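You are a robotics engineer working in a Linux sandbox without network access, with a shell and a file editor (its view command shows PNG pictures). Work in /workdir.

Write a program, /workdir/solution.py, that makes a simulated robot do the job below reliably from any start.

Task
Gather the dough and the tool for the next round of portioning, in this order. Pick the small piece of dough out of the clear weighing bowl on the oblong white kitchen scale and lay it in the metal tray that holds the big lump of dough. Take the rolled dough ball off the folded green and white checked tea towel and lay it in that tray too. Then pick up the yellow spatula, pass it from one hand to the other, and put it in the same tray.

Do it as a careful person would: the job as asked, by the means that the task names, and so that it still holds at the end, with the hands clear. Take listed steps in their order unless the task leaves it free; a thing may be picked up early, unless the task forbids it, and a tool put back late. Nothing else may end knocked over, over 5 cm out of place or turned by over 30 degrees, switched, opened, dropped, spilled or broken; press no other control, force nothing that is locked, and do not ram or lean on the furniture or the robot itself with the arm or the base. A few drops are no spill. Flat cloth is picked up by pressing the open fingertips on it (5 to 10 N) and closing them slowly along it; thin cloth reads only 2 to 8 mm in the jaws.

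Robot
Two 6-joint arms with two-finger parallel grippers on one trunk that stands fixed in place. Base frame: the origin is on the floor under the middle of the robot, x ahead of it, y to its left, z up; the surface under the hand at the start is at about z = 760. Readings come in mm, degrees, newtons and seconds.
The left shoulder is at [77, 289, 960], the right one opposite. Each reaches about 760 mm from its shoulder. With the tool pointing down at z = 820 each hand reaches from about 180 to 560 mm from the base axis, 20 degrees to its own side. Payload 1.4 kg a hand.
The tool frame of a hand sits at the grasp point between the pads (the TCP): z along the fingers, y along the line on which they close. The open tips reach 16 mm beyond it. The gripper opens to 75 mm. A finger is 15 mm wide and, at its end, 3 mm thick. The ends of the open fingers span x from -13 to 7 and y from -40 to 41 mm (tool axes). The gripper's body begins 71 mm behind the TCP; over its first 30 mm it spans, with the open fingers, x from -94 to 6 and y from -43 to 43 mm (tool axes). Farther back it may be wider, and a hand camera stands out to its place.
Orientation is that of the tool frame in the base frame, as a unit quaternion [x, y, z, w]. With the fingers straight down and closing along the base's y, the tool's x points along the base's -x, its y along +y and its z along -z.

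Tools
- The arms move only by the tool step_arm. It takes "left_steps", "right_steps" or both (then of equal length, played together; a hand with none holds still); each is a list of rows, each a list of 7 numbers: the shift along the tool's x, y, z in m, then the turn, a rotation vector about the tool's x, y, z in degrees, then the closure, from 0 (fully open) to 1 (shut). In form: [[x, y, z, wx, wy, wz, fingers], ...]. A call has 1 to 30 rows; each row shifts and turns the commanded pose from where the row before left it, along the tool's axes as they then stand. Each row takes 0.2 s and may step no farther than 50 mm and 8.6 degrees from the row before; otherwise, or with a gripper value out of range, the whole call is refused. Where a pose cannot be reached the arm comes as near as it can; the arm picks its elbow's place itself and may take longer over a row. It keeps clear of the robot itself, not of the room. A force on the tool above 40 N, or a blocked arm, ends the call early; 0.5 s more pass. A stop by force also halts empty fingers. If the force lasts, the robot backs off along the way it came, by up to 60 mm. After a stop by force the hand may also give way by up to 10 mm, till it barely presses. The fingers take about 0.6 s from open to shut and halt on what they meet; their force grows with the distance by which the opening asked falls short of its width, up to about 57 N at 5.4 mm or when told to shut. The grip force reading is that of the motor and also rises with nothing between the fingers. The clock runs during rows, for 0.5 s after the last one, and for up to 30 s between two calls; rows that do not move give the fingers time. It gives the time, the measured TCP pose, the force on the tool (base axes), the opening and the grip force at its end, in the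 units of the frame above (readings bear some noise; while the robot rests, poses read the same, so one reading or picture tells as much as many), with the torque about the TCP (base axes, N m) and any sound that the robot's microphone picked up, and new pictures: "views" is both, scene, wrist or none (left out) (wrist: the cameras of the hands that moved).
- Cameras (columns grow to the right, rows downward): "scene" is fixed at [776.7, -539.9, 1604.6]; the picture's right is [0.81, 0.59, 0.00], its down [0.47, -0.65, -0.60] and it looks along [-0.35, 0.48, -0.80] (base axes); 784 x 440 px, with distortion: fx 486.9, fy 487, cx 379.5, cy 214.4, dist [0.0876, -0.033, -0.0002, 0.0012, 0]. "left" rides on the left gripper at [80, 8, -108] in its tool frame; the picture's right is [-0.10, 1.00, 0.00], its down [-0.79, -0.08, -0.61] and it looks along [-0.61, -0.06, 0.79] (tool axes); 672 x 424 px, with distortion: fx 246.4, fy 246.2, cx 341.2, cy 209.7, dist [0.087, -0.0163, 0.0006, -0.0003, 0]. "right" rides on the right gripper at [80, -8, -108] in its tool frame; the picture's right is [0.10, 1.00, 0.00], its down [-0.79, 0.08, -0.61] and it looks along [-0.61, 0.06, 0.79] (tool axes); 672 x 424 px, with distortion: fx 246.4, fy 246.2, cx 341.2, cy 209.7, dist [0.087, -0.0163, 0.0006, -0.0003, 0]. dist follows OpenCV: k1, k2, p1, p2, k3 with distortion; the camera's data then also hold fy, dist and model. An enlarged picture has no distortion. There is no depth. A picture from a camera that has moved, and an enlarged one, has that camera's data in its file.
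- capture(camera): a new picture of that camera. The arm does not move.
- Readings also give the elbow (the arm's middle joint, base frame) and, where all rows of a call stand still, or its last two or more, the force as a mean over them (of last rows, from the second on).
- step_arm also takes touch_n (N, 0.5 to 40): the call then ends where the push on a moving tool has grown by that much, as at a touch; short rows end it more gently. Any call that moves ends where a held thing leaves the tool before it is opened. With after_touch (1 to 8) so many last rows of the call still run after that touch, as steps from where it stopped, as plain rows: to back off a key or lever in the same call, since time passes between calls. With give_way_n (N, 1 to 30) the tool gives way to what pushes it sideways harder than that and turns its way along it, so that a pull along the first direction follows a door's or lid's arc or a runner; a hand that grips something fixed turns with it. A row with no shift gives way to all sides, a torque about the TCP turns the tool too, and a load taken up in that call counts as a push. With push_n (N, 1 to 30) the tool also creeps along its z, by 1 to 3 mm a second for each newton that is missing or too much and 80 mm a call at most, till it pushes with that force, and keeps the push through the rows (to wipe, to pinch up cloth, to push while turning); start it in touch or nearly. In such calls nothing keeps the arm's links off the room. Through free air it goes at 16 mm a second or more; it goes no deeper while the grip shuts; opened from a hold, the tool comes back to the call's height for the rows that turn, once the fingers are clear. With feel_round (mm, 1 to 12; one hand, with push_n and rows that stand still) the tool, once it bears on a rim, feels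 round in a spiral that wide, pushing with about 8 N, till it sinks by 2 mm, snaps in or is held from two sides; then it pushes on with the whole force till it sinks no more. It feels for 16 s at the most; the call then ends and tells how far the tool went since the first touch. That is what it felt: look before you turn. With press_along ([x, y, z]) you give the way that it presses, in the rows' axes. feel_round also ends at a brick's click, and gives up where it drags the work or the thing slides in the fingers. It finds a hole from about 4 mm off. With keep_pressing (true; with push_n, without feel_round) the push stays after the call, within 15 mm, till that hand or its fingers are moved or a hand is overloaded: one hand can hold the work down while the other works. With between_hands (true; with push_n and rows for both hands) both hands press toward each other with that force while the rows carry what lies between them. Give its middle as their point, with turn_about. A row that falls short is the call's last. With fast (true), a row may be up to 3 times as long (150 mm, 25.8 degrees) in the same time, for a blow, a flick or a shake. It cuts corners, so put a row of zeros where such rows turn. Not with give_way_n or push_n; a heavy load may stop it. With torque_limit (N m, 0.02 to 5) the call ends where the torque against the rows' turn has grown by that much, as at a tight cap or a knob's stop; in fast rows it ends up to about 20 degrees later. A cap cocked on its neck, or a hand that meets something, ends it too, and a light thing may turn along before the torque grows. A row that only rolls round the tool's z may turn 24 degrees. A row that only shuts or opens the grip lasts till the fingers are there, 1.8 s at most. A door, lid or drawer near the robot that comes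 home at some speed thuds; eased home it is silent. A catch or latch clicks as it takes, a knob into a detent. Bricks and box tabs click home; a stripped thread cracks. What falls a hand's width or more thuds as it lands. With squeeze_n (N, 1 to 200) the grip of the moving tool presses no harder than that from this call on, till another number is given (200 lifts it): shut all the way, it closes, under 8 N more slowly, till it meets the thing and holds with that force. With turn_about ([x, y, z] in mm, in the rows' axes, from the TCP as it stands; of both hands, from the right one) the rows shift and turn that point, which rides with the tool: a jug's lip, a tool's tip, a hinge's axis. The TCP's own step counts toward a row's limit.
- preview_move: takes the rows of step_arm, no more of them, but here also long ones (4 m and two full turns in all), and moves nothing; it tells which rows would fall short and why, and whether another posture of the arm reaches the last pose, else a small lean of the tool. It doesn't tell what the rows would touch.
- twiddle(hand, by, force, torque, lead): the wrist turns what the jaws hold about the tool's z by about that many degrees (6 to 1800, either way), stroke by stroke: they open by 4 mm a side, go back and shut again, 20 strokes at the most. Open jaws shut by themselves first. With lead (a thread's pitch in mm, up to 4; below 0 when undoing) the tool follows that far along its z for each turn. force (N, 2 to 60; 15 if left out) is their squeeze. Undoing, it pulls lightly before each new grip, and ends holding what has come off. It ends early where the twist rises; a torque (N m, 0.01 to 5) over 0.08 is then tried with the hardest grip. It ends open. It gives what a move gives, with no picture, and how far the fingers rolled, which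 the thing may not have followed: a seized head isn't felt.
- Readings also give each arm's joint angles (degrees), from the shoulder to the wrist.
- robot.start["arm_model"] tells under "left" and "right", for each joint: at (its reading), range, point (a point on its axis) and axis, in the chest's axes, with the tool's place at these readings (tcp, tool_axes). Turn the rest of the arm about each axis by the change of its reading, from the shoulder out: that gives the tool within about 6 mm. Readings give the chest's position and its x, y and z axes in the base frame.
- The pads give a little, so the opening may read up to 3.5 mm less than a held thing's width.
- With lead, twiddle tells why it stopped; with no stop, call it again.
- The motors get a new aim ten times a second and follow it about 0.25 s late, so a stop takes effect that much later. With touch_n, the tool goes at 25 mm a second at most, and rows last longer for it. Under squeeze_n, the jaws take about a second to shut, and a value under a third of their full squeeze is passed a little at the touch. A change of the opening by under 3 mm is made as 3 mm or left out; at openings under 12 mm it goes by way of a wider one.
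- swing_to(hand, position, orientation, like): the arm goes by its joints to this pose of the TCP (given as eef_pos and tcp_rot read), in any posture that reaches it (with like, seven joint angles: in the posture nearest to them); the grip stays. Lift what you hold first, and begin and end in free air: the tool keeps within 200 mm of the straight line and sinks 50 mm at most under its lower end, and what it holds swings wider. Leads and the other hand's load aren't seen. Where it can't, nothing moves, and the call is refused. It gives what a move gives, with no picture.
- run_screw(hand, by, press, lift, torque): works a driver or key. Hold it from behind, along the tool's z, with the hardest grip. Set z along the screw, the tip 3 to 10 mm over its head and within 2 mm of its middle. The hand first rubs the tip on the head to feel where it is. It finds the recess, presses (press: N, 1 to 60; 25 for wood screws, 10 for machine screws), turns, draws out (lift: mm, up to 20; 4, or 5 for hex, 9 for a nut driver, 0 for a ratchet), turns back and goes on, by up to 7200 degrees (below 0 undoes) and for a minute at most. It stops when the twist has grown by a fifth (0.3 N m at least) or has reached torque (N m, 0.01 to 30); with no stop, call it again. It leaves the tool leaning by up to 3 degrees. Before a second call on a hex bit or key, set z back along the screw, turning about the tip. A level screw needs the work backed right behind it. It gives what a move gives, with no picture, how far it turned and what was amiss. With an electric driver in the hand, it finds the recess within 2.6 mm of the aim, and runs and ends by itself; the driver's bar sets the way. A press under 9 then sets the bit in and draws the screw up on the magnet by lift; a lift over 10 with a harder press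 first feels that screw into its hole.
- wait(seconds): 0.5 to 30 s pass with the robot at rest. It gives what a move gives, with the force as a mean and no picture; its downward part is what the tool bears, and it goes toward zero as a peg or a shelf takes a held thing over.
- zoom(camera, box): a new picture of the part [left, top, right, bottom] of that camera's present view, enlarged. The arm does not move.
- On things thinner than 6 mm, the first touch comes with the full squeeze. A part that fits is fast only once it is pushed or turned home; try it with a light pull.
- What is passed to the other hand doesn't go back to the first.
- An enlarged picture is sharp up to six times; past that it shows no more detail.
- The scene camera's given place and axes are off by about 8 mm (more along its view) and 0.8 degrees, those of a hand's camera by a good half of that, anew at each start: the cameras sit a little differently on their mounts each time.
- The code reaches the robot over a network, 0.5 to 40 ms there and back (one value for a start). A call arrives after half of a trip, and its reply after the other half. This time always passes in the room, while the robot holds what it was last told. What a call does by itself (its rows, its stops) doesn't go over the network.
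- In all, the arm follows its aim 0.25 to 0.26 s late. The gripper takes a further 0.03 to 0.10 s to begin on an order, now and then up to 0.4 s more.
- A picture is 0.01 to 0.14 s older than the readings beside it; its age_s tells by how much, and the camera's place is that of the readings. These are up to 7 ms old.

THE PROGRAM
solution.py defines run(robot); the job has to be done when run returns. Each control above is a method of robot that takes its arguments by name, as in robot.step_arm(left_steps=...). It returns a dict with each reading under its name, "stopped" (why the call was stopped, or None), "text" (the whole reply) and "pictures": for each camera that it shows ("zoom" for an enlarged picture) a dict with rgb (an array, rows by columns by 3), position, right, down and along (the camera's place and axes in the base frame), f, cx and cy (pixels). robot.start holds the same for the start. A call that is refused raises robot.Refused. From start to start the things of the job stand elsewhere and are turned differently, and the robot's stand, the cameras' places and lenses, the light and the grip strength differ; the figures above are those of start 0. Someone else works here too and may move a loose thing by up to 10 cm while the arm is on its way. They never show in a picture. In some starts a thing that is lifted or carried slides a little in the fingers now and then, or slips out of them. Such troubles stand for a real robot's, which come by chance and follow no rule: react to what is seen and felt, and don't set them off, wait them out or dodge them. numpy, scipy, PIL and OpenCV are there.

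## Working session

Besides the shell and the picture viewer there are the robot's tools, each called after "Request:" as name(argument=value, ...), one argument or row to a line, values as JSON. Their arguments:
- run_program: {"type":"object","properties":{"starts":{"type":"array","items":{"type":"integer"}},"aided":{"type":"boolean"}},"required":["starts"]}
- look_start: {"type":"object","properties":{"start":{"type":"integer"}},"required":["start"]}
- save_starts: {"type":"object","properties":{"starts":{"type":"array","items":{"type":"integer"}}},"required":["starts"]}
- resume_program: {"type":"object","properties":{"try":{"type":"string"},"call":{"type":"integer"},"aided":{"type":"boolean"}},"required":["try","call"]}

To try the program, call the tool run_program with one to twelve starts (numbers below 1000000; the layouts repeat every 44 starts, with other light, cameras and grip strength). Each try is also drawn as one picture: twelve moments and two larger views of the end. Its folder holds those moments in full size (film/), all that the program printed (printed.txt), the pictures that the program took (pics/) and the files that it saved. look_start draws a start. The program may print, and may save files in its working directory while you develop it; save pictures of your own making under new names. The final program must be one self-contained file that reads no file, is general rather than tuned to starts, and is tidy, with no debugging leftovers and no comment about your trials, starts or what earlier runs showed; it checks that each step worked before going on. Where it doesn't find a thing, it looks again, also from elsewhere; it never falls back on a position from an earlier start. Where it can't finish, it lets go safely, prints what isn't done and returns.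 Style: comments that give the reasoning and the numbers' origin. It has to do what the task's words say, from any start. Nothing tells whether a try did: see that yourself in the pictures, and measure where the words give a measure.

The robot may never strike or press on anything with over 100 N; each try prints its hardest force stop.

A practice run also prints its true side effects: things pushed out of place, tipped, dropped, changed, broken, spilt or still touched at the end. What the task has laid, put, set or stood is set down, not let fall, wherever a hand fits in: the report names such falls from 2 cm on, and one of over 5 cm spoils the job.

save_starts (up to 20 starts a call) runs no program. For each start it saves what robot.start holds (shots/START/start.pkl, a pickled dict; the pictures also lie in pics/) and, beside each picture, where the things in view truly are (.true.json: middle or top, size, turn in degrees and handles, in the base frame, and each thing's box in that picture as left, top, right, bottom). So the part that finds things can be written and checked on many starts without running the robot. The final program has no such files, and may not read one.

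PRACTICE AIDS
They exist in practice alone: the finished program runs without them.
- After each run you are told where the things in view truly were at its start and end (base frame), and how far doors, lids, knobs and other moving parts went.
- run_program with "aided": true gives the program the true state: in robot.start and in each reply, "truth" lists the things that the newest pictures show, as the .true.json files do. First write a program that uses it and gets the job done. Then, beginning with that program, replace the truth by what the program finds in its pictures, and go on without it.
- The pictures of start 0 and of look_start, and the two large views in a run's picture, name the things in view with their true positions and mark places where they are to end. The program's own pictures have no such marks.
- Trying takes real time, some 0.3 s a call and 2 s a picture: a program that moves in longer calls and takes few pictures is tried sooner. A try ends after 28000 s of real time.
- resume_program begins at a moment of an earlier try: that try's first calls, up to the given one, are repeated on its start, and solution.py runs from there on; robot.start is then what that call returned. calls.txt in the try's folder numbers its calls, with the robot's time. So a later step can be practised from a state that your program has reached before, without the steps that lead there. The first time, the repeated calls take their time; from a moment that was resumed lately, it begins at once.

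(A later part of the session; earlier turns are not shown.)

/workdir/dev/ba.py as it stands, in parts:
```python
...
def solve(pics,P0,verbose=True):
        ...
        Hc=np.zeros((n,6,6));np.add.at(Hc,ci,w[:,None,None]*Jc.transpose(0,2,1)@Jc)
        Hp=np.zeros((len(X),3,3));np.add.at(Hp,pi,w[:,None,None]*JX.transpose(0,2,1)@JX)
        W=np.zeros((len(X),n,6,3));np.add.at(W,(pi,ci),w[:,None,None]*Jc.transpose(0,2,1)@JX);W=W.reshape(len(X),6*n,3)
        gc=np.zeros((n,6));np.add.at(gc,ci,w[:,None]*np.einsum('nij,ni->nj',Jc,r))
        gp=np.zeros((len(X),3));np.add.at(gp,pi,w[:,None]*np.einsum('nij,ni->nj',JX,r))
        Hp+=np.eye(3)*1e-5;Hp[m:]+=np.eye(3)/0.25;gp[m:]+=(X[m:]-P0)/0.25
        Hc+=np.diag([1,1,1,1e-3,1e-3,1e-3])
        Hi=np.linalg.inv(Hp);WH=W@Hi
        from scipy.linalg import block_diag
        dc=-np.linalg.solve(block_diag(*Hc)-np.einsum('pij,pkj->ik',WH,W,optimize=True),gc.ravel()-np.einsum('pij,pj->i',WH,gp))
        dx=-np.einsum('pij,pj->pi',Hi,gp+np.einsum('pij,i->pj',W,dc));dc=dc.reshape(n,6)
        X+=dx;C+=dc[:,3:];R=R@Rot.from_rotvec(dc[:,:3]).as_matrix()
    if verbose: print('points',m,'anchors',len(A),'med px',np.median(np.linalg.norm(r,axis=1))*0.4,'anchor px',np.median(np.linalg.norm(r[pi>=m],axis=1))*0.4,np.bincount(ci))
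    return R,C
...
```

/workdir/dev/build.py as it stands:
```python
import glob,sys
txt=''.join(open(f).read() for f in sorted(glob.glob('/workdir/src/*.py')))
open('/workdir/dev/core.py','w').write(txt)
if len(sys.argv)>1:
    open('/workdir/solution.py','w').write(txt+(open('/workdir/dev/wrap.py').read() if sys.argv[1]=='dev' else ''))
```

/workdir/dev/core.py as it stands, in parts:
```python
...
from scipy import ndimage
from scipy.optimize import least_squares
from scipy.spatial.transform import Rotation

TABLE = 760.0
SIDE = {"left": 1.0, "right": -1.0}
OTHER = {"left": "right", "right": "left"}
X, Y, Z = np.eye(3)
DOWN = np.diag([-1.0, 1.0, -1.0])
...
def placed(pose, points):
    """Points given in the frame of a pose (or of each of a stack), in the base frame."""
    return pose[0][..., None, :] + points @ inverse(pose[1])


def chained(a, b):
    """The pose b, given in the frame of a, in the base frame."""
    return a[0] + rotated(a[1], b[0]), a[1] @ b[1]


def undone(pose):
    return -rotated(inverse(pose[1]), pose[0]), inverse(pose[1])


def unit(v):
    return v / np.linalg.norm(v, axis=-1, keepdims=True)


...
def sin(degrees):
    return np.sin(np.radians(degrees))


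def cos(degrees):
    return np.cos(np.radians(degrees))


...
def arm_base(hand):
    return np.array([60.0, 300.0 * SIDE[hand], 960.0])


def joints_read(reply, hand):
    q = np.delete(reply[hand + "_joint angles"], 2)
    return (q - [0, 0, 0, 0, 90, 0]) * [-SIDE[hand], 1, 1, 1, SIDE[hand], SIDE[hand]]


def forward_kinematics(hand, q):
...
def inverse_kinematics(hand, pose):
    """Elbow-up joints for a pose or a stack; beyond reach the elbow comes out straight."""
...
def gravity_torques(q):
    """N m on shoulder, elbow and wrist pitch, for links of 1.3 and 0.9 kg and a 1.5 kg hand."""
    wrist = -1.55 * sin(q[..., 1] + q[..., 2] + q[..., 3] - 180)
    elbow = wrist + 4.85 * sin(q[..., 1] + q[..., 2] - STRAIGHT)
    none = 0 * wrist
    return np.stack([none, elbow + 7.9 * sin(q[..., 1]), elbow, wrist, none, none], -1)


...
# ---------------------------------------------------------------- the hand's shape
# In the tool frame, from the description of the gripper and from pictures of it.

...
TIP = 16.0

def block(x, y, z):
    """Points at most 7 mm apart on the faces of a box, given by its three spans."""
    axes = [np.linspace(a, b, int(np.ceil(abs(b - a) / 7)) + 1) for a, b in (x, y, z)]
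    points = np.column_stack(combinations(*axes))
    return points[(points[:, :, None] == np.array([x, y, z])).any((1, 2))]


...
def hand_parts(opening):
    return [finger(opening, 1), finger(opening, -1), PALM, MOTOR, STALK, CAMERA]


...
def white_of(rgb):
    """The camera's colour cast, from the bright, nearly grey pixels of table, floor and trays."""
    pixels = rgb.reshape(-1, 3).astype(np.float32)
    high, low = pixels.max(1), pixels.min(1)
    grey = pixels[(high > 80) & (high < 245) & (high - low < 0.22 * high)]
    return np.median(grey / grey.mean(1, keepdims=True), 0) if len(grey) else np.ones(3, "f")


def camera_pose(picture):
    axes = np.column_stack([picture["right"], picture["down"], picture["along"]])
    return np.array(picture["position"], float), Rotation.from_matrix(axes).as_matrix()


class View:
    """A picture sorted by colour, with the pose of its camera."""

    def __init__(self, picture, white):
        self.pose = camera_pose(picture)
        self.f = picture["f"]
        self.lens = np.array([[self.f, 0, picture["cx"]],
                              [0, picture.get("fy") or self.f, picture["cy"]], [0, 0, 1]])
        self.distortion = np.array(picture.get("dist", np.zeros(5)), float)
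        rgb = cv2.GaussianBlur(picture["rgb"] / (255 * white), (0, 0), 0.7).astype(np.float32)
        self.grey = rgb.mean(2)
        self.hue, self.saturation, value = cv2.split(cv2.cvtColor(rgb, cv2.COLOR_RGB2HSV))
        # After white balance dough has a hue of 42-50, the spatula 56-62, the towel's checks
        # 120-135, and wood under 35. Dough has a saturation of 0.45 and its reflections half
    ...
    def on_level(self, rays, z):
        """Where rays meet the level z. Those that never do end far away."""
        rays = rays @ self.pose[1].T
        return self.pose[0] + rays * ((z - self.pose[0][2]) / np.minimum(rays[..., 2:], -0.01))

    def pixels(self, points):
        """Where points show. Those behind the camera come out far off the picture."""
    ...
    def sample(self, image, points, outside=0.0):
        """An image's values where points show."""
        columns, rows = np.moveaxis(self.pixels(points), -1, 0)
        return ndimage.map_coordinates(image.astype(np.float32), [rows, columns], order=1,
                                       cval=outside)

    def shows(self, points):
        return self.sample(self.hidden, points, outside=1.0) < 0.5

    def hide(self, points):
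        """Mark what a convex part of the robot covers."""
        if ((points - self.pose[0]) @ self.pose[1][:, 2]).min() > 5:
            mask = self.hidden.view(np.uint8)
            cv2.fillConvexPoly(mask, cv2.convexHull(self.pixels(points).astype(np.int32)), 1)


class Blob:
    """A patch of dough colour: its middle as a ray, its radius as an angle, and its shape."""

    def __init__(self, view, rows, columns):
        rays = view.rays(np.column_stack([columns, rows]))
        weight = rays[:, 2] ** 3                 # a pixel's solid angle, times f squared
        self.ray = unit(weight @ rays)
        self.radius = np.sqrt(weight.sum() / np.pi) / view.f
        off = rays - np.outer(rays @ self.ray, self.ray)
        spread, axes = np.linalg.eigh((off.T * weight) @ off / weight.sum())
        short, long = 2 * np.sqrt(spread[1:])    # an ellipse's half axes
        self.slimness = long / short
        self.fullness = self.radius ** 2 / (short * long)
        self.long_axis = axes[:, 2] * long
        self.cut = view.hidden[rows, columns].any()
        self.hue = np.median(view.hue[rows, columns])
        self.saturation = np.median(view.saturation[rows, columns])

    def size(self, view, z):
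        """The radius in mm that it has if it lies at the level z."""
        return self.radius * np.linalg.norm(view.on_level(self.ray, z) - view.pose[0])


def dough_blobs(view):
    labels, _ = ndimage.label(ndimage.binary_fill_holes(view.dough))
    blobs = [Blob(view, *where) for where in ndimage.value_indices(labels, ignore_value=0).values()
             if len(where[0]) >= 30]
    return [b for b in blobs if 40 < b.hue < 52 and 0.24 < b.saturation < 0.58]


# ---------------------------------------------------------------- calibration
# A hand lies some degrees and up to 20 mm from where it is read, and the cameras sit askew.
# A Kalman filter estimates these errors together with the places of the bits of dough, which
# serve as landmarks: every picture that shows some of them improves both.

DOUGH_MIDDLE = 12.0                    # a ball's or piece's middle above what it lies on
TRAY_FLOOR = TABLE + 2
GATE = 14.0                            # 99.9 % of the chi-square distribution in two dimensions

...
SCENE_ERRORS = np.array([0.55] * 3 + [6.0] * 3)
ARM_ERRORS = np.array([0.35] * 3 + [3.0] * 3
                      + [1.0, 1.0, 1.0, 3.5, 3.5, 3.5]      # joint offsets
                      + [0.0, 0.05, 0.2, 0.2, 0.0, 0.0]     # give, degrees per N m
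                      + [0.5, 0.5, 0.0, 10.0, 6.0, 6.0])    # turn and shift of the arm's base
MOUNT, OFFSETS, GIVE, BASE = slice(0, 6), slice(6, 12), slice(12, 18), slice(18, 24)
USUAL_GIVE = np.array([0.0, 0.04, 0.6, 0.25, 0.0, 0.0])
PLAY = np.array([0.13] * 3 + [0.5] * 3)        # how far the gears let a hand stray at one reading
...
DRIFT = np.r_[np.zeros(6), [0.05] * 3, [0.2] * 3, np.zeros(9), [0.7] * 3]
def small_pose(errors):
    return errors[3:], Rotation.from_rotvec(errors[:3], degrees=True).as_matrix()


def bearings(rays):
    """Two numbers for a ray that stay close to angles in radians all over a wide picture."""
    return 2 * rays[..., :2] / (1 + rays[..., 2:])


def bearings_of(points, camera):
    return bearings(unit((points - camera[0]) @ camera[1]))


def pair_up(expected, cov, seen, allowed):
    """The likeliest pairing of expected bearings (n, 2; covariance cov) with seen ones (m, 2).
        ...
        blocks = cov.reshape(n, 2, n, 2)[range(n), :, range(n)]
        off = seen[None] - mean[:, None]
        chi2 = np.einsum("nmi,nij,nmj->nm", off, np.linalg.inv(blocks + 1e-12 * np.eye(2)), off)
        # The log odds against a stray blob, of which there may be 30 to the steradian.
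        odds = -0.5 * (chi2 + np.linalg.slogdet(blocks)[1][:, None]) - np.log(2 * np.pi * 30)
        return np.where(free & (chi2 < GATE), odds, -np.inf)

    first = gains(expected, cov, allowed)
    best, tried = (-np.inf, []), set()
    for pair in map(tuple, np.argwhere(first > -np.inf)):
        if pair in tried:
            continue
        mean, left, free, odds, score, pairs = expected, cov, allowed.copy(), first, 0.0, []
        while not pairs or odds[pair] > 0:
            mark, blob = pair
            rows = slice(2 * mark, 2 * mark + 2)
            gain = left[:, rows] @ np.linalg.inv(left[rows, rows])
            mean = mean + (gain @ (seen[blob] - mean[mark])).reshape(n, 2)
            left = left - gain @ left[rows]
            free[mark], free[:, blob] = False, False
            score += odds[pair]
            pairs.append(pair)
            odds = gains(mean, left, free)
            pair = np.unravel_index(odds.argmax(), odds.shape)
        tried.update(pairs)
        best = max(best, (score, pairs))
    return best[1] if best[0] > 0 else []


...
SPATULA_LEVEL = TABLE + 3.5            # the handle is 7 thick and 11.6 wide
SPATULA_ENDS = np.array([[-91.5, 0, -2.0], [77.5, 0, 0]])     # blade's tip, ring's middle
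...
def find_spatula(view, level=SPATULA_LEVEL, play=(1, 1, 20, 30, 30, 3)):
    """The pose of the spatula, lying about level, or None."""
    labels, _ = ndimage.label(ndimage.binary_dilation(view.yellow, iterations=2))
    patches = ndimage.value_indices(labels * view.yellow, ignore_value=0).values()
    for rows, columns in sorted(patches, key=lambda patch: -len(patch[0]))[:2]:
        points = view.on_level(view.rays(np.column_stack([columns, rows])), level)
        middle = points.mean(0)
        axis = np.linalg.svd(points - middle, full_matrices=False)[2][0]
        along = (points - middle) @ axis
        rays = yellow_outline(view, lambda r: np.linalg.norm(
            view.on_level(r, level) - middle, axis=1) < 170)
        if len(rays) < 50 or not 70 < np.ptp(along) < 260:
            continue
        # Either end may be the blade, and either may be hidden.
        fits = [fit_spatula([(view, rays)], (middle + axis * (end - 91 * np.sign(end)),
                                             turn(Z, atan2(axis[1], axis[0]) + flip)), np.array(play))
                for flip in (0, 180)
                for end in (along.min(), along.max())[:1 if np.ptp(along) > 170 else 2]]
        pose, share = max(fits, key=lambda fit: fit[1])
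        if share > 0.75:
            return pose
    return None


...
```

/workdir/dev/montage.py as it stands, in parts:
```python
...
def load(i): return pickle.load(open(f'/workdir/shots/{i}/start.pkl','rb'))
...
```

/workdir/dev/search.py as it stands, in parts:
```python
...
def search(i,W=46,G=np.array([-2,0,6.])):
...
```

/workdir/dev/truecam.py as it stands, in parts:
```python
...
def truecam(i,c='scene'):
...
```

View /workdir/dev/m1.png

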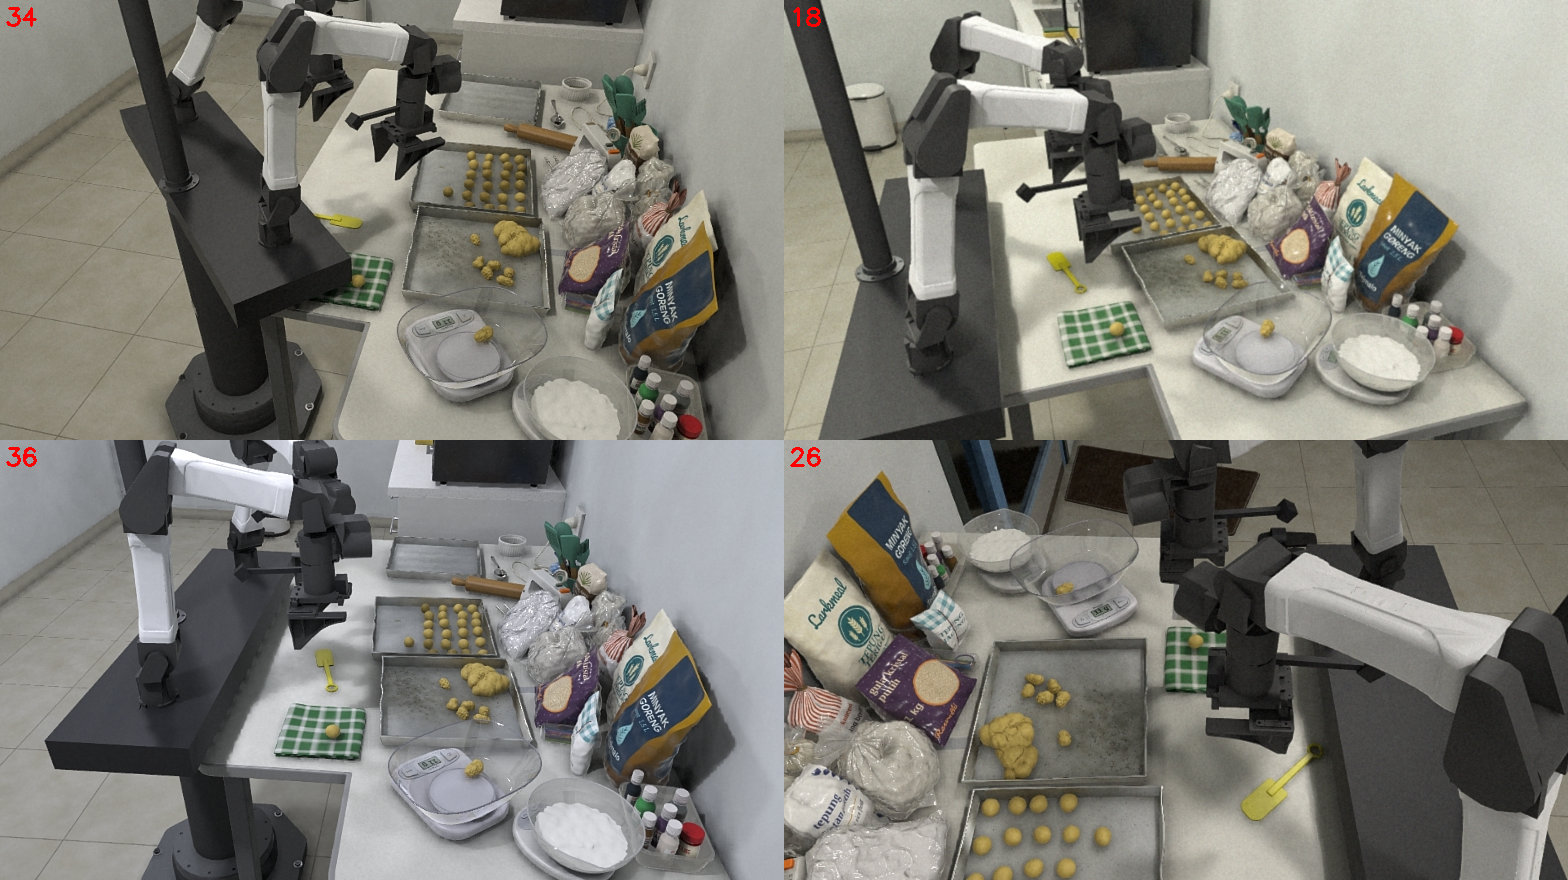

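```bash
cd /workdir; python - <<'E'
f='src/b_view.py'; s=open(f).read()
s=s.replace('''    """A picture sorted by colour, with the pose of its camera."""

    def __init__(self, picture, white):
        self.pose = camera_pose(picture)
''','''    """A picture sorted by colour, with its camera's name and pose and the arm's joints."""

    def __init__(self, camera, joints, picture, white):
        self.camera, self.joints, self.pose = camera, joints, camera_pose(picture)
        self.spots, self.paired = [], {}       # what may be a landmark, and which one it is
''')
a=s.index('    def hide(self')
s=s[:a]+'''    def hide(self, points):
        """Mark what a convex part of the robot covers."""
        points = points[(points - self.pose[0]) @ self.pose[1][:, 2] > 10]
        if len(points):
            mask, hull = self.hidden.view(np.uint8), cv2.convexHull(self.pixels(points).astype("i"))
            cv2.fillConvexPoly(mask, hull, 1)
            cv2.polylines(mask, [hull], True, 1, thickness=3)


class Spot:
    """Something seen in a picture: its kind and the ray through its middle."""

    def __init__(self, kind, view, ray):
        self.kind, self.view, self.ray = kind, view, ray
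        self.radius, self.slimness, self.whole = 1.0, 1.0, True

    def at(self, level):
        return self.view.on_level(self.ray, level)

    def size(self, level):
        """The radius in mm that it has if it lies at that level."""
        return self.radius * np.linalg.norm(self.at(level) - self.view.pose[0])

    def miss(self, points):
        """By how much its ray misses points."""
        origin, rot = self.view.pose
        return np.linalg.norm(np.cross(points - origin, rot @ self.ray), axis=-1)


class Blob(Spot):
    """A patch of one colour, with its radius as an angle and its shape."""

    def __init__(self, kind, view, where, cutting):
        rays = view.rays(np.column_stack(where[::-1]))
        weight = rays[:, 2] ** 3                 # a pixel's solid angle, times f squared
        super().__init__(kind, view, unit(weight @ rays))
        self.radius = np.sqrt(weight.sum() / np.pi) / view.f
        off = rays - np.outer(rays @ self.ray, self.ray)
        spread, axes = np.linalg.eigh((off.T * weight) @ off / weight.sum())
        short, long = 2 * np.sqrt(spread[1:] + 1e-9)     # the half axes of an ellipse like it
        self.slimness, self.long_axis = long / short, axes[:, 2] * long
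        self.whole = self.radius ** 2 > 0.92 * short * long and not cutting[where].any()


def patches(mask, least):
    labels, _ = ndimage.label(mask)
    found = ndimage.value_indices(labels, ignore_value=0).values()
    return [where for where in found if len(where[0]) >= least]


def dough_blobs(view):
    """The patches of dough; the packets' yellows are redder, paler or stronger."""
    return [Blob("dough", view, where, view.hidden)
            for where in patches(ndimage.binary_fill_holes(view.dough), 30)
            if 41 < np.median(view.hue[where]) < 51
            and 0.3 < np.median(view.saturation[where]) < 0.58]


def towel_checks(view):
    """The towel's dark squares, about 20 mm wide."""
    cutting = view.hidden | ndimage.binary_dilation(view.dough | view.yellow, iterations=3)
    blobs = [Blob("check", view, where, cutting)
             for where in patches(ndimage.binary_opening(view.green), 20)]
    return [b for b in blobs if b.slimness < 2.2 and 6 < b.size(TOWEL) < 15]

'''
open(f,'w').write(s)

f='src/a_base.py'; s=open(f).read()
s=s.replace('''TABLE = 760.0
''','''TABLE = 760.0
TRAY_FLOOR, TOWEL, SCALE, BOWL_FLOOR = TABLE + 2, TABLE + 14, TABLE + 31, TABLE + 41
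DOUGH_MIDDLE = 11.5                    # a ball's or a piece's middle above what it lies on
''')
open(f,'w').write(s)

f='src/d_find.py'; s=open(f).read()
s=s.replace('''    patches = ndimage.value_indices(labels * view.yellow, ignore_value=0).values()
    for rows, columns in sorted(patches, key''','''    found = ndimage.value_indices(labels * view.yellow, ignore_value=0).values()
    for rows, columns in sorted(found, key''')
open(f,'w').write(s)

f='src/c_calib.py'; s=open(f).read()
s=s.replace('''DOUGH_MIDDLE = 12.0                    # a ball's or piece's middle above what it lies on
TRAY_FLOOR = TABLE + 2
''','')
s=s.replace('''# A Kalman filter estimates these errors together with the places of the bits of dough, which
# serve as landmarks: every picture that shows some of them improves both.''','''# A Kalman filter estimates these errors together with the places of landmarks (bits of dough,
# the towel's checks, the spatula's ends): every picture that shows some of them improves both.''')
s=s.replace('''    best, tried = (-np.inf, []), set()
''','''    pairings, tried = [], set()
''')
a=s.index('        best = max(best, (score'); 
s=s[:a]+'''        pairings.append((score, pairs))
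    best, pairs = max(pairings, default=(0.0, []))
    rival = max((score for score, others in pairings
                 if len(set(others) & set(pairs)) < len(others) / 2), default=0.0)
    return pairs if best > max(rival, 0.0) + 3 else []


def slopes(function, x):
    """The derivatives of a function's result by each entry of x, along a new last axis."""
    value = function(x)
    return np.stack([function(x + step) - value for step in 1e-3 * np.eye(len(x))], -1) / 1e-3


class Calibration:
    PARTS = {"scene": slice(0, 6), "left": slice(6, 30), "right": slice(30, 54)}
    MARKS = 54                         # where the landmarks' places begin in the state

    def __init__(self, start):
        self.state = np.zeros(self.MARKS)
        self.cov = np.diag(np.r_[SCENE_ERRORS, ARM_ERRORS, ARM_ERRORS] ** 2)
        self.last_joints = {hand: joints_read(start, hand) for hand in SIDE}
        self.mount = {name: camera_pose(picture) for name, picture in start["pictures"].items()}
        for hand, q in self.last_joints.items():
            self.mount[hand] = chained(undone(forward_kinematics(hand, q)), self.mount[hand])
        self.kinds, self.sizes, self.blurs = [], [], []      # one entry for each landmark

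    @property
    def marks(self):
        return self.state[self.MARKS:].reshape(-1, 3)

    def errors(self, name):
        return self.state[self.PARTS[name]]

    def doubt(self, hand):
        """How uncertain the wrist's offsets still are, in degrees."""
        return np.sqrt(self.cov.diagonal()[self.PARTS[hand]][OFFSETS][3:].max())

    @staticmethod
    def base_error(hand, errors):
        shift, rot = small_pose(errors[BASE])
        return shift + arm_base(hand) - rot @ arm_base(hand), rot

    @staticmethod
    def joint_error(q, errors):
        return errors[OFFSETS] + (USUAL_GIVE + errors[GIVE]) * gravity_torques(q)

    def true_pose(self, hand, q, errors=None):
        """Where the hand really is when its joints read q."""
        errors = self.errors(hand) if errors is None else errors
        return chained(self.base_error(hand, errors),
                       forward_kinematics(hand, q + self.joint_error(q, errors)))

    def joints_for(self, hand, pose):
        """What the joints read when the hand is really at a pose (or at each of a stack)."""
        errors = self.errors(hand)
        true = inverse_kinematics(hand, chained(undone(self.base_error(hand, errors)), pose))
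        return true - self.joint_error(true - self.joint_error(true, errors), errors)

    def mounted(self, name, errors=None):
        """A camera's pose on its hand, or the scene camera's in the room."""
        errors = self.errors(name) if errors is None else errors
        return chained(self.mount[name], small_pose(errors[MOUNT]))

    def camera(self, view, errors=None):
        if view.camera == "scene":
            return self.mounted("scene", errors)
        return chained(self.true_pose(view.camera, view.joints, errors),
                       self.mounted(view.camera, errors))

    def add_mark(self, spot, level, level_error):
        """Make a landmark of a spot whose level is known; sight() then has to pin it down."""
        self.state = np.r_[self.state, spot.at(level)]
        self.cov = np.pad(self.cov, (0, 3))
        self.cov[-3:, -3:] = np.diag([50.0, 50.0, level_error]) ** 2
        self.kinds.append(spot.kind)
        self.sizes.append(spot.size(level))
        # The middle of a ball shows alike from all sides, that of other things within 1 mm.
        self.blurs.append(0.4 if spot.kind == "dough" and spot.slimness < 1.15 else 1.0)
        return len(self.kinds) - 1

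    def forget(self, mark):
        self.kinds[mark] = None

    def corrected(self, jacobian, noise, surprise):
        """The Kalman step: the new state and covariance."""
        cov = jacobian @ self.cov @ jacobian.T + noise
        gain = np.linalg.solve(cov, jacobian @ self.cov).T
        return self.state + gain @ surprise, self.cov - gain @ cov @ gain.T

    def expect(self, view, state):
        """The landmarks' bearings, linearised at a state: values, Jacobian and noise."""
        part, marks = self.PARTS[view.camera], state[self.MARKS:].reshape(-1, 3)
        camera, n = self.camera(view, state[part]), len(marks)
        by_errors = slopes(lambda e: bearings_of(marks, self.camera(view, e)).ravel(), state[part])
        by_places = slopes(lambda shift: bearings_of(marks + shift, camera), np.zeros(3))
        jacobian = np.zeros((2 * n, len(state)))
        jacobian[:, part], jacobian[:, self.MARKS:] = by_errors, block_diag(*by_places)
        play = by_errors[:, MOUNT] * PLAY * (view.camera != "scene")
        blur = np.hypot(self.blurs / np.linalg.norm(marks - camera[0], axis=1), 0.4 / view.f)
        expected = bearings_of(marks, camera) + (jacobian @ (self.state - state)).reshape(n, 2)
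        return expected, jacobian, play @ play.T + np.diag(np.repeat(blur, 2) ** 2)

    def sight(self, view, given=None):
        """Take in a view's spots, paired with landmarks as given or else as is likeliest."""
        spots = list(given.values()) if given else [s for s in view.spots if s.whole]
        if not spots or not self.kinds:
            return
        if view.camera != "scene":
            part = np.arange(self.MARKS)[self.PARTS[view.camera]]
            travel = np.linalg.norm(view.joints - self.last_joints[view.camera])
            self.cov[part, part] += DRIFT ** 2 * travel / 100
            self.last_joints[view.camera] = view.joints
        view.pose = self.camera(view)
        away = self.marks - view.pose[0]
        sizes = np.outer(np.linalg.norm(away, axis=1), [s.radius for s in spots])
        allowed = np.array([[s.kind == kind and (kind != "dough" or 0.8 < size / own < 1.25)
                             for s, size in zip(spots, row)]
                            for kind, own, row in zip(self.kinds, self.sizes, sizes)])
        allowed &= (unit(away) @ view.pose[1][:, 2] > 0.3)[:, None]
        seen, state = bearings(np.array([s.ray for s in spots])), self.state
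        unsure = view.camera != "scene" and self.doubt(view.camera) > 2.5
        for _ in range(3 if unsure else 2):    # a hand's first picture may be 8 degrees off
            expected, jacobian, noise = self.expect(view, state)
            pairs = [(mark, i) for i, mark in enumerate(given)] if given else pair_up(
                expected, jacobian @ self.cov @ jacobian.T + noise, seen, allowed)
            if len(pairs) < (5 if unsure and not given else 1):
                return
            marks, which = np.array(pairs).T
            rows = (2 * marks[:, None] + [0, 1]).ravel()
            state, cov = self.corrected(jacobian[rows], noise[np.ix_(rows, rows)],
                                        (seen[which] - expected[marks]).ravel())
        self.state, self.cov = state, cov
        view.paired.update({mark: spots[i] for mark, i in pairs})
        view.pose = self.camera(view)

    def sight_own(self, hand, point, ray):
        """Take in the ray on which a hand's camera sees a point of that same hand."""
        def expected(errors):
            return bearings_of(point, self.mounted(hand, errors))

        jacobian = np.zeros((2, len(self.state)))
        jacobian[:, self.PARTS[hand]] = slopes(expected, self.errors(hand))
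        noise = np.eye(2) * 0.003 ** 2         # three quarters of a pixel
        surprise = bearings(ray) - expected(self.errors(hand))
        if surprise @ np.linalg.solve(jacobian @ self.cov @ jacobian.T + noise, surprise) < GATE:
            self.state, self.cov = self.corrected(jacobian, noise, surprise)

'''
open(f,'w').write(s)
f='src/a_base.py'; s=open(f).read()
s=s.replace("from scipy.optimize","from scipy.linalg import block_diag\nfrom scipy.optimize")
open(f,'w').write(s)
E
cat > src/e_eyes.py <<'E'

# ---------------------------------------------------------------- looking

# The beam that carries the arms overhangs the table.
BEAM_FRONT, BEAM_END, BEAM_TOP = 157.0, 433.0, 853.0
BEAM = block((-76, BEAM_FRONT), (-BEAM_END, BEAM_END), (787, BEAM_TOP), step=25)
FINGERTIP = np.array([6.0, 39.0, TIP])         # the corner of an open finger that shows foremost


def on_towel(spot):
    """Whether green checks show on a ring round a bit of dough."""
    angles = np.arange(0, 360, 5)
    ring = np.column_stack([cos(angles), sin(angles), 0 * angles])
    middle = spot.at(TOWEL + DOUGH_MIDDLE)
    return spot.view.sample(spot.view.green, middle + np.vstack([25 * ring, 35 * ring])).mean() > 0.1


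class Eyes:
    """Takes the pictures and keeps the calibration up to date with them."""

    def __init__(self, robot, calibration, arms):
        self.robot, self.calibration, self.arms = robot, calibration, arms
        self.white = {name: white_of(p["rgb"]) for name, p in robot.start["pictures"].items()}

    def take(self, camera, picture=None):
        """A new view (or one of a picture just taken), not yet used for the calibration."""
        picture = picture or self.robot.capture(camera=camera)["pictures"][camera]
        joints = self.arms[camera].joints if camera in self.arms else None
        view = View(camera, joints, picture, self.white[camera])
        view.pose = self.calibration.camera(view)
        for hand, arm in self.arms.items():
            if camera in (hand, "scene"):
                for part in hand_parts(arm.opening):
                    view.hide(placed(arm.pose, part))
        if camera == "scene":
            view.hide(BEAM)
        view.spots = dough_blobs(view) + towel_checks(view)
        return view

    def look(self, camera):
        view = self.take(camera)
        self.calibration.sight(view)
        return view

    def refreshed(self, views):
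        """Earlier views, placed by the calibration as it now stands."""
        for view in views:
            view.pose = self.calibration.camera(view)
        return views

    def learn(self, view):
        """Use a view of the undisturbed table, and make landmarks of what is new in it."""
        calibration = self.calibration
        view.pose = calibration.camera(view)
        rough = view.camera != "scene" and calibration.doubt(view.camera) > 2.5
        spatula = find_spatula(view, play=(5, 5, 20, 30, 30, 20) if rough else (1, 1, 20, 30, 30, 4))
        if spatula is not None and view.shows(placed(spatula, SPATULA_ENDS)).all():
            rays = unit((placed(spatula, SPATULA_ENDS) - view.pose[0]) @ view.pose[1])
            view.spots += [Spot(kind, view, ray) for kind, ray in zip(("blade", "ring"), rays)]
        calibration.sight(view)
        if view.camera != "scene" and len(view.paired) < 5:
            return
        new = {}
        for spot in view.spots:
            level = self.level_of(spot)
            known = calibration.marks[[kind == spot.kind for kind in calibration.kinds]]
            if spot.whole and level and (spot.miss(known) > 16).all():
                new[calibration.add_mark(spot, *level)] = spot
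        if new:
            calibration.sight(view, new)

    @staticmethod
    def level_of(spot):
        """A spot's level and the doubt in it, if its kind and surroundings tell them."""
        if spot.kind == "check":
            return TOWEL + 1, 2.0
        if spot.kind != "dough":
            return SPATULA_LEVEL + SPATULA_ENDS[int(spot.kind == "ring"), 2], 0.8
        level = TRAY_FLOOR + DOUGH_MIDDLE
        if spot.slimness > 1.3 or not 11 < spot.size(level) < 16.5:
            return None
        if on_towel(spot):
            return TOWEL + DOUGH_MIDDLE, 1.5
        company = sum(s.kind == "dough" and s.miss(spot.at(level)) < 90 for s in spot.view.spots)
        return (level, 1.0) if company >= 3 else None

    def find_fingertips(self, views):
        """Fix the camera's place on its hand by the open fingers, which stay dark in all views."""
        view, hand = views[0], views[0].camera
        brightest = np.max([v.grey / np.percentile(v.grey, 85) for v in views], 0)
        for sign in (-1, 1):
            view.pose = self.calibration.mounted(hand)
            left, top = view.pixels(FINGERTIP * [1, sign, 1]).astype(int) - 25
            window = brightest[top:top + 60, left:left + 50]
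            dark = window < (np.percentile(window[-1], 15) + np.median(window[:8])) / 2
            fingers = [where for where in patches(dark, 100) if where[0].max() == len(window) - 1]
            if len(fingers) == 1:
                rows, columns = fingers[0]
                tip = [left + columns[rows <= rows.min() + 1].mean(), top + rows.min()]
                self.calibration.sight_own(hand, FINGERTIP * [1, sign, 1], view.rays(tip)[0])
        self.refreshed(views)

E
python - <<'E'
f='/workdir/src/a_base.py'; s=open(f).read()
s=s.replace('''def block(x, y, z):
    """Points at most 7 mm apart on the faces of a box, given by its three spans."""
    axes = [np.linspace(a, b, int(np.ceil(abs(b - a) / 7)) + 1) for a, b in (x, y, z)]''','''def block(x, y, z, step=9):
    """Points at most a step apart on the faces of a box, given by its three spans."""
    axes = [np.linspace(a, b, int(np.ceil((b - a) / step)) + 1) for a, b in (x, y, z)]''')
open(f,'w').write(s)
E
python dev/build.py; cat > dev/t_cal.py <<'E'
import sys; sys.path.insert(0,'/workdir/dev')
from core import *
import core,pickle,re,time,types,collections
np.set_printoptions(precision=1,suppress=True,linewidth=190)
class A:
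    opening=75
    def __init__(s,h,cal,r): s.h=h;s.cal=cal;s.joints=joints_read(r,h)
    @property
    def pose(s): return s.cal.true_pose(s.h,s.joints)
for st in (19,31,24):
    s=pickle.load(open(f'/workdir/shots/{st}/start.pkl','rb'))
    cal=Calibration(s); arms={h:A(h,cal,s) for h in SIDE}; E=Eyes(types.SimpleNamespace(start=s),cal,arms)
    E.learn(E.take('scene',s['pictures']['scene']))
    print('start',st,collections.Counter(cal.kinds))
    for h in ('right','left'):
        f=f'runs/006_start{st}/log_{h}.pkl'; L=pickle.load(open(f,'rb')); R,C=pickle.load(open(f+'.ba','rb'))
        cnt=np.array(re.search(r'\[(.*)\]',open(f'dev/ba_{st}_{h}.txt').readline()).group(1).split(),int)
        def err(k):
            c=chained(cal.true_pose(h,joints_read(L[k][1],h)),cal.mounted(h))
            a=placed(c,np.array([[0,0,135.]]))[0]-(C[k]+R[k][:,2]*135)
            return np.r_[a,Rotation.from_matrix(c[1]@R[k].T).as_rotvec(degrees=True)]
        good=[k for k in range(len(L)) if cnt[k]>=30]
        def summary():
            E=np.array([err(k) for k in good]); return 'mean',E.mean(0),'sd',E.std(0)
        print(h,'prior',*summary()); V=[]
        for k in [-1,1,6,4,9,12,11]:
            t=time.time(); r,p=(s,s) if k<0 else L[k][1:3]
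            arms[h].joints=joints_read(r,h); v=E.take(h,p['pictures'][h]); E.learn(v); V.append(v)
            print('  ',k,sum(x.whole for x in v.spots),len(v.paired),len(cal.marks),*summary(),round(cal.doubt(h),1),round(time.time()-t,2))
        E.find_fingertips(V[:4]); print('   tips',*summary(),cal.errors(h)[:6])
E
python dev/t_cal.py
```

```text
start 19 Counter({'check': 17, 'dough': 3, 'blade': 1, 'ring': 1})
right prior mean [-10.7  -5.4 -19.3  -2.1   4.7   0.9] sd [1.5 1.8 4.8 0.8 0.4 0.1]
   -1 24 21 25 mean [ 8.  -4.4  6.4 -1.2 -0.7  0.3] sd [1.3 1.4 1.1 0.3 0.3 0.4] 1.4 0.57
   1 12 9 26 mean [ 6.5 -3.   4.8 -1.1 -0.6  0.3] sd [1.7 1.2 0.7 0.3 0.3 0.4] 1.4 0.33
   6 18 15 26 mean [ 5.2 -2.4  5.9 -1.2 -0.6  0.4] sd [1.4 1.5 0.7 0.3 0.3 0.4] 1.1 0.45
   4 4 2 26 mean [ 5.5 -3.3  4.9 -1.2 -0.6  0.4] sd [1.2 1.3 0.6 0.3 0.3 0.4] 1.1 0.24
   9 8 4 26 mean [ 5.4 -1.6  4.6 -1.  -0.5  0.4] sd [1.1 1.2 0.4 0.2 0.3 0.3] 1.1 0.13
   12 3 0 26 mean [ 5.4 -1.6  4.6 -1.  -0.5  0.4] sd [1.1 1.2 0.4 0.2 0.3 0.3] 1.1 0.11
   11 6 2 26 mean [ 4.2  0.3  5.9 -0.8 -0.5  0.5] sd [1.1 1.1 0.4 0.2 0.2 0.3] 1.0 0.13
   tips mean [ 4.6  0.6  6.  -0.7 -0.4  0.5] sd [0.9 1.1 0.4 0.2 0.2 0.2] [-0.1 -0.  -0.  -1.8  1.  -3.9]
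left prior mean [ -6.5  -3.5 -15.9   2.4  -0.5  -6.9] sd [2.1 3.3 2.1 1.4 0.7 0.8]
   -1 25 23 29 mean [ 1.2 -3.   2.6 -0.5 -0.4  0.6] sd [1.  3.5 2.6 0.2 0.1 0.2] 1.3 0.76
   1 30 26 34 mean [ 4.8  0.2  2.2 -0.9 -0.3  0.4] sd [1.2 3.1 2.1 0.2 0.2 0.2] 1.1 0.4
   6 11 7 36 mean [ 5.4  0.3  1.7 -0.9 -0.   0.3] sd [1.2 2.3 1.7 0.2 0.2 0.1] 1.0 0.54
   4 13 12 36 mean [ 2.6 -2.1  0.6 -1.   0.2  0.4] sd [0.7 1.7 1.5 0.2 0.1 0.1] 1.0 0.48
   9 20 16 39 mean [ 2.7 -1.   0.8 -0.9  0.3  0.4] sd [0.9 1.7 1.6 0.2 0.1 0.1] 1.0 0.15
   12 12 10 40 mean [ 3.5 -1.3  0.7 -0.8  0.2  0.4] sd [1.1 1.8 1.6 0.2 0.1 0.1] 0.9 0.44
   11 8 3 40 mean [ 3.1 -2.8  0.2 -0.9  0.2  0.4] sd [0.7 1.7 1.6 0.2 0.1 0.1] 0.8 0.13
   tips mean [ 2.6 -2.1  1.  -0.8  0.1  0.4] sd [0.7 1.4 1.5 0.2 0.1 0.1] [-0.1  0.  -0.1  1.3 -3.9 -4.7]
start 31 Counter({'check': 17, 'dough': 5, 'blade': 1, 'ring': 1})
right prior mean [-14.6  -0.4  -4.6   0.2  -0.5  -0.8] sd [2.  2.5 1.3 0.4 0.3 0.3]
   -1 23 23 29 mean [-9.1  7.3  6.1 -0.4 -2.3 -0.1] sd [2.1 2.6 1.3 0.5 0.3 0.6] 1.5 0.94
   1 13 11 29 mean [-6.6  0.6  4.8 -0.4 -0.3 -0.2] sd [1.9 2.4 1.8 0.3 0.2 0.3] 1.1 0.39
   6 17 14 29 mean [-6.4  1.1  3.8 -0.5 -0.3 -0.1] sd [1.8 2.3 1.9 0.3 0.3 0.3] 1.1 0.12
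   4 3 0 29 mean [-6.4  1.1  3.8 -0.5 -0.3 -0.1] sd [1.8 2.3 1.9 0.3 0.3 0.3] 1.1 0.22
   9 9 6 30 mean [-4.4  0.4  4.4 -0.5 -0.6 -0.1] sd [1.4 2.2 1.5 0.3 0.3 0.4] 1.1 0.14
   12 4 0 30 mean [-4.4  0.4  4.4 -0.5 -0.6 -0.1] sd [1.4 2.2 1.5 0.3 0.3 0.4] 1.1 0.11
   11 4 1 30 mean [-5.3  0.6  5.3 -0.4 -0.6 -0.2] sd [1.4 2.1 1.4 0.3 0.3 0.4] 1.0 0.11
   tips mean [-6.1  0.1  5.  -0.4 -0.2 -0.1] sd [0.6 1.3 1.3 0.3 0.2 0.3] [ 0.1  0.   0.1  0.8 -4.7  6.8]
left prior mean [-13.5   0.9  -7.7  -3.    0.6   3.9] sd [1.9 2.1 0.8 0.7 0.4 0.7]
   -1 22 21 32 mean [-7.5  3.6  2.5 -0.3 -0.6  0.2] sd [1.9 1.9 0.8 0.2 0.1 0.2] 1.3 0.48
   1 26 20 35 mean [-5.1  5.5  4.9 -0.5 -0.3 -0.1] sd [2.  1.8 0.7 0.2 0.1 0.2] 1.1 0.28
   6 8 7 37 mean [-4.2  6.   4.6 -0.5 -0.2 -0.1] sd [1.9 1.6 0.7 0.2 0.1 0.2] 1.0 0.32
   4 12 10 37 mean [-6.2  3.4  3.5 -0.6  0.2 -0.2] sd [1.7 1.1 1.2 0.1 0.1 0.2] 1.0 0.14
   9 16 14 39 mean [-4.8  1.7  2.9 -0.7  0.1 -0.1] sd [1.3 1.  0.8 0.1 0.1 0.2] 1.0 0.15
   12 15 11 40 mean [-3.6  1.5  3.  -0.6  0.1 -0.2] sd [1.  0.9 0.7 0.1 0.1 0.2] 0.9 0.16
   11 6 3 40 mean [-3.2  0.9  3.4 -0.6 -0.  -0.1] sd [0.9 0.9 0.6 0.1 0.2 0.2] 0.9 0.14
   tips mean [-2.8  0.7  2.9 -0.6  0.  -0.1] sd [0.9 1.  0.7 0.1 0.1 0.2] [-0.1 -0.1  0.  -2.6 -3.6  2.3]
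start 24 Counter({'check': 16, 'dough': 6, 'blade': 1, 'ring': 1})
right prior mean [ -9.8   8.1 -15.7   2.6  -0.9   0.1] sd [3.2 4.4 3.4 0.3 0.3 0.3]
   -1 25 22 29 mean [-4.9 12.6  0.5  4.1 -2.7  0.7] sd [3.2 4.7 5.6 0.5 0.5 0.3] 1.6 0.7
   1 16 14 29 mean [-0.6  2.   4.1  0.6 -0.8  0.6] sd [2.4 2.9 1.7 0.3 0.3 0.1] 1.1 0.25
   6 18 15 29 mean [-1.6  5.5  4.2  0.2 -0.4  0.4] sd [2.1 2.5 0.9 0.2 0.2 0.2] 1.1 0.13
   4 3 0 29 mean [-1.6  5.5  4.2  0.2 -0.4  0.4] sd [2.1 2.5 0.9 0.2 0.2 0.2] 1.1 0.29
   9 8 4 29 mean [-3.9  3.1  3.7  0.  -0.2  0.3] sd [1.6 2.  0.8 0.2 0.2 0.2] 1.1 0.13
   12 4 0 29 mean [-3.9  3.1  3.7  0.  -0.2  0.3] sd [1.6 2.  0.8 0.2 0.2 0.2] 1.1 0.13
   11 8 4 29 mean [-4.8  5.   4.4  0.  -0.2  0.2] sd [1.7 2.  0.7 0.2 0.2 0.2] 1.0 0.13
   tips mean [-4.2  4.8  4.6  0.1 -0.3  0.2] sd [1.1 1.9 0.8 0.2 0.2 0.2] [ 0.  -0.1  0.   0.7 -1.1 -8. ]
left prior mean [ -7.9  12.5 -22.    0.7   7.1   0.2] sd [2.2 3.7 5.6 0.9 0.2 0.6]
   -1 22 20 31 mean [ 1.2  1.8  4.6 -0.8 -0.5  0.2] sd [1.3 1.9 2.4 0.2 0.1 0.1] 1.2 0.69
   1 32 27 35 mean [ 0.7  2.6  3.4 -0.6 -0.2  0.2] sd [1.6 1.7 1.8 0.2 0.1 0.1] 1.1 0.53
   6 11 6 36 mean [ 1.2  2.8  2.9 -0.7 -0.2  0.1] sd [1.3 1.8 1.8 0.2 0.1 0.1] 1.0 0.33
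   4 14 13 36 mean [-0.1  2.3  1.1 -0.5  0.   0. ] sd [0.9 1.6 1.1 0.2 0.1 0.1] 1.0 0.16
   9 15 11 37 mean [ 0.2  3.7  1.2 -0.4  0.  -0.1] sd [1.  1.5 1.2 0.2 0.1 0.1] 1.0 0.16
   12 13 11 39 mean [ 0.7  4.   1.3 -0.4 -0.  -0.1] sd [0.9 1.5 1.2 0.2 0.1 0.1] 0.9 0.16
   11 5 1 39 mean [ 0.3  3.2  1.3 -0.5 -0.  -0.1] sd [0.8 1.4 1.1 0.2 0.1 0.1] 0.9 0.14
   tips mean [-0.5  3.   2.  -0.5 -0.1 -0. ] sd [0.6 0.9 0.8 0.1 0.1 0.1] [-0.3 -0.   0.  -0.4 -0.7 -6.1]
```

```bash
cd /workdir; cat >> dev/t_cal.py <<'E'
        # triangulate with BA poses
        obs=collections.defaultdict(list)
        for k in good:
            arms[h].joints=joints_read(L[k][1],h); v=E.take(h,L[k][2]['pictures'][h]); E.learn(v)
            for m,sp in v.paired.items(): obs[m].append((C[k],R[k]@sp.ray))
        out=collections.defaultdict(list)
        for m,o in obs.items():
            if len(o)<3: continue
            c,d=map(np.array,zip(*o)); Q=np.eye(3)-d[:,:,None]*d[:,None,:]
            x=np.linalg.solve(Q.sum(0),np.einsum('nij,nj->i',Q,c)); out[cal.kinds[m]+('T' if cal.kinds[m]=='dough' and cal.marks[m][2]>780 else '')].append(np.r_[x[2],cal.marks[m]-x])
        print('TRI',{k:(np.mean(v,0),np.std(v,0)[0].round(1)) for k,v in out.items()},*summary())
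E
python dev/t_cal.py | grep TRI; cat > dev/t_tip.py <<'E'
import sys; sys.path.insert(0,'/workdir/dev')
from core import *
import pickle,types
np.set_printoptions(precision=1,suppress=True,linewidth=190)
O={}
for i in range(40):
    s=pickle.load(open(f'/workdir/shots/{i}/start.pkl','rb')); cal=Calibration(s); E=Eyes(types.SimpleNamespace(start=s),cal,{})
    for h in SIDE:
        v=View(h,joints_read(s,h),s['pictures'][h],E.white[h]); got={}
        cal.sight_own=lambda h,p,r: got.__setitem__(np.sign(p[1]),246*(bearings(r)-bearings_of(p,cal.mounted(h))))
        E.find_fingertips([v])
        if len(got)==2: O.setdefault(h,[]).append(np.r_[(got[1]+got[-1])/2,got[1]-got[-1]])
for h in O: o=np.array(O[h]); print(h,len(o),np.median(o,0),1.48*np.median(abs(o-np.median(o,0)),0))
E
python dev/t_tip.py
```

```text
TRI {'dough': (array([772.7,   5.7,   4. ,   0.8]), np.float64(0.3)), 'blade': (array([758.5,   6.5,   0.4,   3.3]), np.float64(0.0)), 'check': (array([767.4,   7.4,  -1.3,   6.4]), np.float64(1.4)), 'doughT': (array([785.5,   8. ,  -1.5,   5. ]), np.float64(0.0)), 'ring': (array([763.8,   5.2,  -1. ,   0.1]), np.float64(0.0))} mean [ 6.1  0.4  5.4 -0.5 -0.3  0.4] sd [0.9 1.  0.4 0.1 0.1 0.2]
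TRI {'dough': (array([773.8,   1.9,  -1.9,  -0.4]), np.float64(2.7)), 'blade': (array([761.4,   3.9,  -3.5,   1.4]), np.float64(0.0)), 'check': (array([768. ,   4.9,  -3.5,   5.5]), np.float64(2.2)), 'doughT': (array([787.7,   5.5,  -5.8,   3.7]), np.float64(0.0)), 'ring': (array([762.8,   3.6,  -5.5,   2.3]), np.float64(0.0))} mean [ 2.8 -1.6  1.8 -0.8  0.2  0.3] sd [0.6 1.2 1.2 0.2 0.1 0.1]
TRI {'doughT': (array([785.7,  -3.2,  -3.1,   5. ]), np.float64(0.0)), 'check': (array([769.5,  -3. ,  -2.9,   4.3]), np.float64(1.9)), 'dough': (array([773. ,  -0.3,  -0.7,   0.5]), np.float64(0.5))} mean [-2.8 -2.6  4.3 -0.5 -0.1 -0.3] sd [0.6 1.4 1.4 0.3 0.2 0.3]
TRI {'doughT': (array([786.8,  -4.2,  -2.5,   5.2]), np.float64(0.0)), 'check': (array([766.7,  -4.3,   0.5,   7.3]), np.float64(1.6)), 'dough': (array([772.7,  -2.3,  -0.9,   0.8]), np.float64(2.8)), 'blade': (array([755.6,  -3.3,   0.1,   6.3]), np.float64(0.0)), 'ring': (array([759.9,  -3.9,  -0.2,   4.4]), np.float64(0.0))} mean [-2.8  0.2  2.4 -0.7  0.  -0. ] sd [0.8 0.9 0.6 0.1 0.1 0.2]
TRI {'doughT': (array([785.5,  -3.8,   3. ,   5.2]), np.float64(0.0)), 'check': (array([767.2,  -4.2,   3.2,   6.8]), np.float64(1.8)), 'dough': (array([770.2,  -3.7,   4.5,   3.1]), np.float64(2.9))} mean [-4.2  3.7  4.  -0.2  0.   0.1] sd [0.9 1.6 1.  0.2 0.2 0.2]
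TRI {'dough': (array([772.1,  -1. ,   0.9,   1.4]), np.float64(1.4)), 'check': (array([767.1,  -1.1,   4.1,   6.7]), np.float64(1.8))} mean [-0.4  3.   2.  -0.6  0.  -0.2] sd [0.5 0.9 0.7 0.1 0.1 0.1]
left 38 [-1.3 -1.5 -0.7 -0.1] [5.9 4.4 7.3 1.3]
right 38 [-1.9 -1.9 -0.8 -0.2] [6.5 5.8 9.2 4.5]
```

```bash
cd /workdir; python - <<'E'
import sys; sys.path.insert(0,'/workdir/dev')
from core import *
import pickle
from truecam import truecam
np.set_printoptions(precision=2,suppress=True,linewidth=190)
O=[]
for i in range(40):
    p=pickle.load(open(f'/workdir/shots/{i}/start.pkl','rb'))['pictures']['scene']; d=chained(undone(camera_pose(p)),camera_pose(truecam(i)))
    O.append(np.r_[Rotation.from_matrix(d[1]).as_rotvec(degrees=True),d[0]])
print(np.mean(O,0),np.std(O,0),np.abs(O).max(0))
E
sed -i 's/^for h in O: o=np.array(O\[h\]); print(h,len(o),/for h in O: o=np.array(O[h]); print(np.sort(o[:,2]),np.sort(o[:,0]),np.sort(o[:,1]),sep="\\n"); print(h,len(o),/' dev/t_tip.py; python dev/t_tip.py
```

```text
[-0.04 -0.06  0.14  0.19 -0.37 -0.25] [0.47 0.49 0.52 4.02 4.16 7.72] [ 1.24  1.18  1.25 10.7  10.73 23.87]
[-17.3 -17.2 -14.7 -14.  -13.6 -13.3  -8.   -7.2  -6.8  -5.5  -4.4  -3.7  -3.6  -3.1  -2.7  -1.8  -1.5  -1.2  -1.2  -0.3  -0.2   0.1   0.8   1.4   1.5   1.7   3.    3.7   4.4   4.6   6.6
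   6.7   7.1   8.8  10.5  18.2  19.3  20.5]
[-12.8  -9.8  -9.3  -7.6  -7.5  -6.4  -6.2  -5.4  -5.4  -5.3  -4.7  -4.3  -3.8  -2.7  -2.3  -2.   -1.9  -1.6  -1.6  -1.   -1.   -0.7   0.1   0.2   0.5   1.5   1.5   2.3   4.8   4.8   7.7
   9.2  10.   10.7  11.   12.1  12.6  12.7]
[-17.9 -11.9  -5.4  -5.2  -5.   -4.8  -4.6  -4.3  -4.   -3.7  -3.6  -3.5  -3.4  -3.3  -3.3  -3.   -2.4  -1.9  -1.6  -1.4  -0.8  -0.8  -0.3  -0.3   0.5   0.7   1.8   1.8   1.9   2.7   3.4
   3.4   5.1   5.4   6.9   7.2   7.4   9.9]
left 38 [-1.3 -1.5 -0.7 -0.1] [5.9 4.4 7.3 1.3]
[-23.6 -21.  -20.2 -18.7 -17.1 -16.4 -13.5 -13.3 -12.1 -10.9 -10.6  -7.   -7.   -6.6  -6.4  -4.1  -2.6  -1.9  -0.8  -0.7  -0.6   1.    1.2   1.9   2.1   2.6   3.    3.1   3.1   3.8   4.7
   7.3   7.9  10.4  10.5  11.9  12.2  15.2]
[-13.3 -10.8 -10.6 -10.3 -10.2 -10.1  -9.9  -9.   -6.7  -6.   -5.9  -5.4  -5.1  -4.9  -4.2  -4.2  -3.3  -2.7  -2.1  -1.8  -0.2  -0.1  -0.    0.5   0.7   0.7   1.4   2.    4.3   4.8   5.1
   5.3   5.4   6.7   6.7   8.4   8.5   8.5]
[-15.9 -13.3 -12.4 -12.3 -12.2 -11.5 -10.1  -9.9  -9.3  -6.4  -5.8  -5.7  -5.3  -4.8  -4.1  -3.5  -2.5  -2.3  -1.9  -1.8  -1.3  -1.2  -0.9  -0.5  -0.3  -0.3   1.2   1.5   1.8   1.9   3.2
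   3.3   4.3   5.2   5.7   7.2   7.9  11.2]
right 38 [-1.9 -1.9 -0.8 -0.2] [6.5 5.8 9.2 4.5]
```

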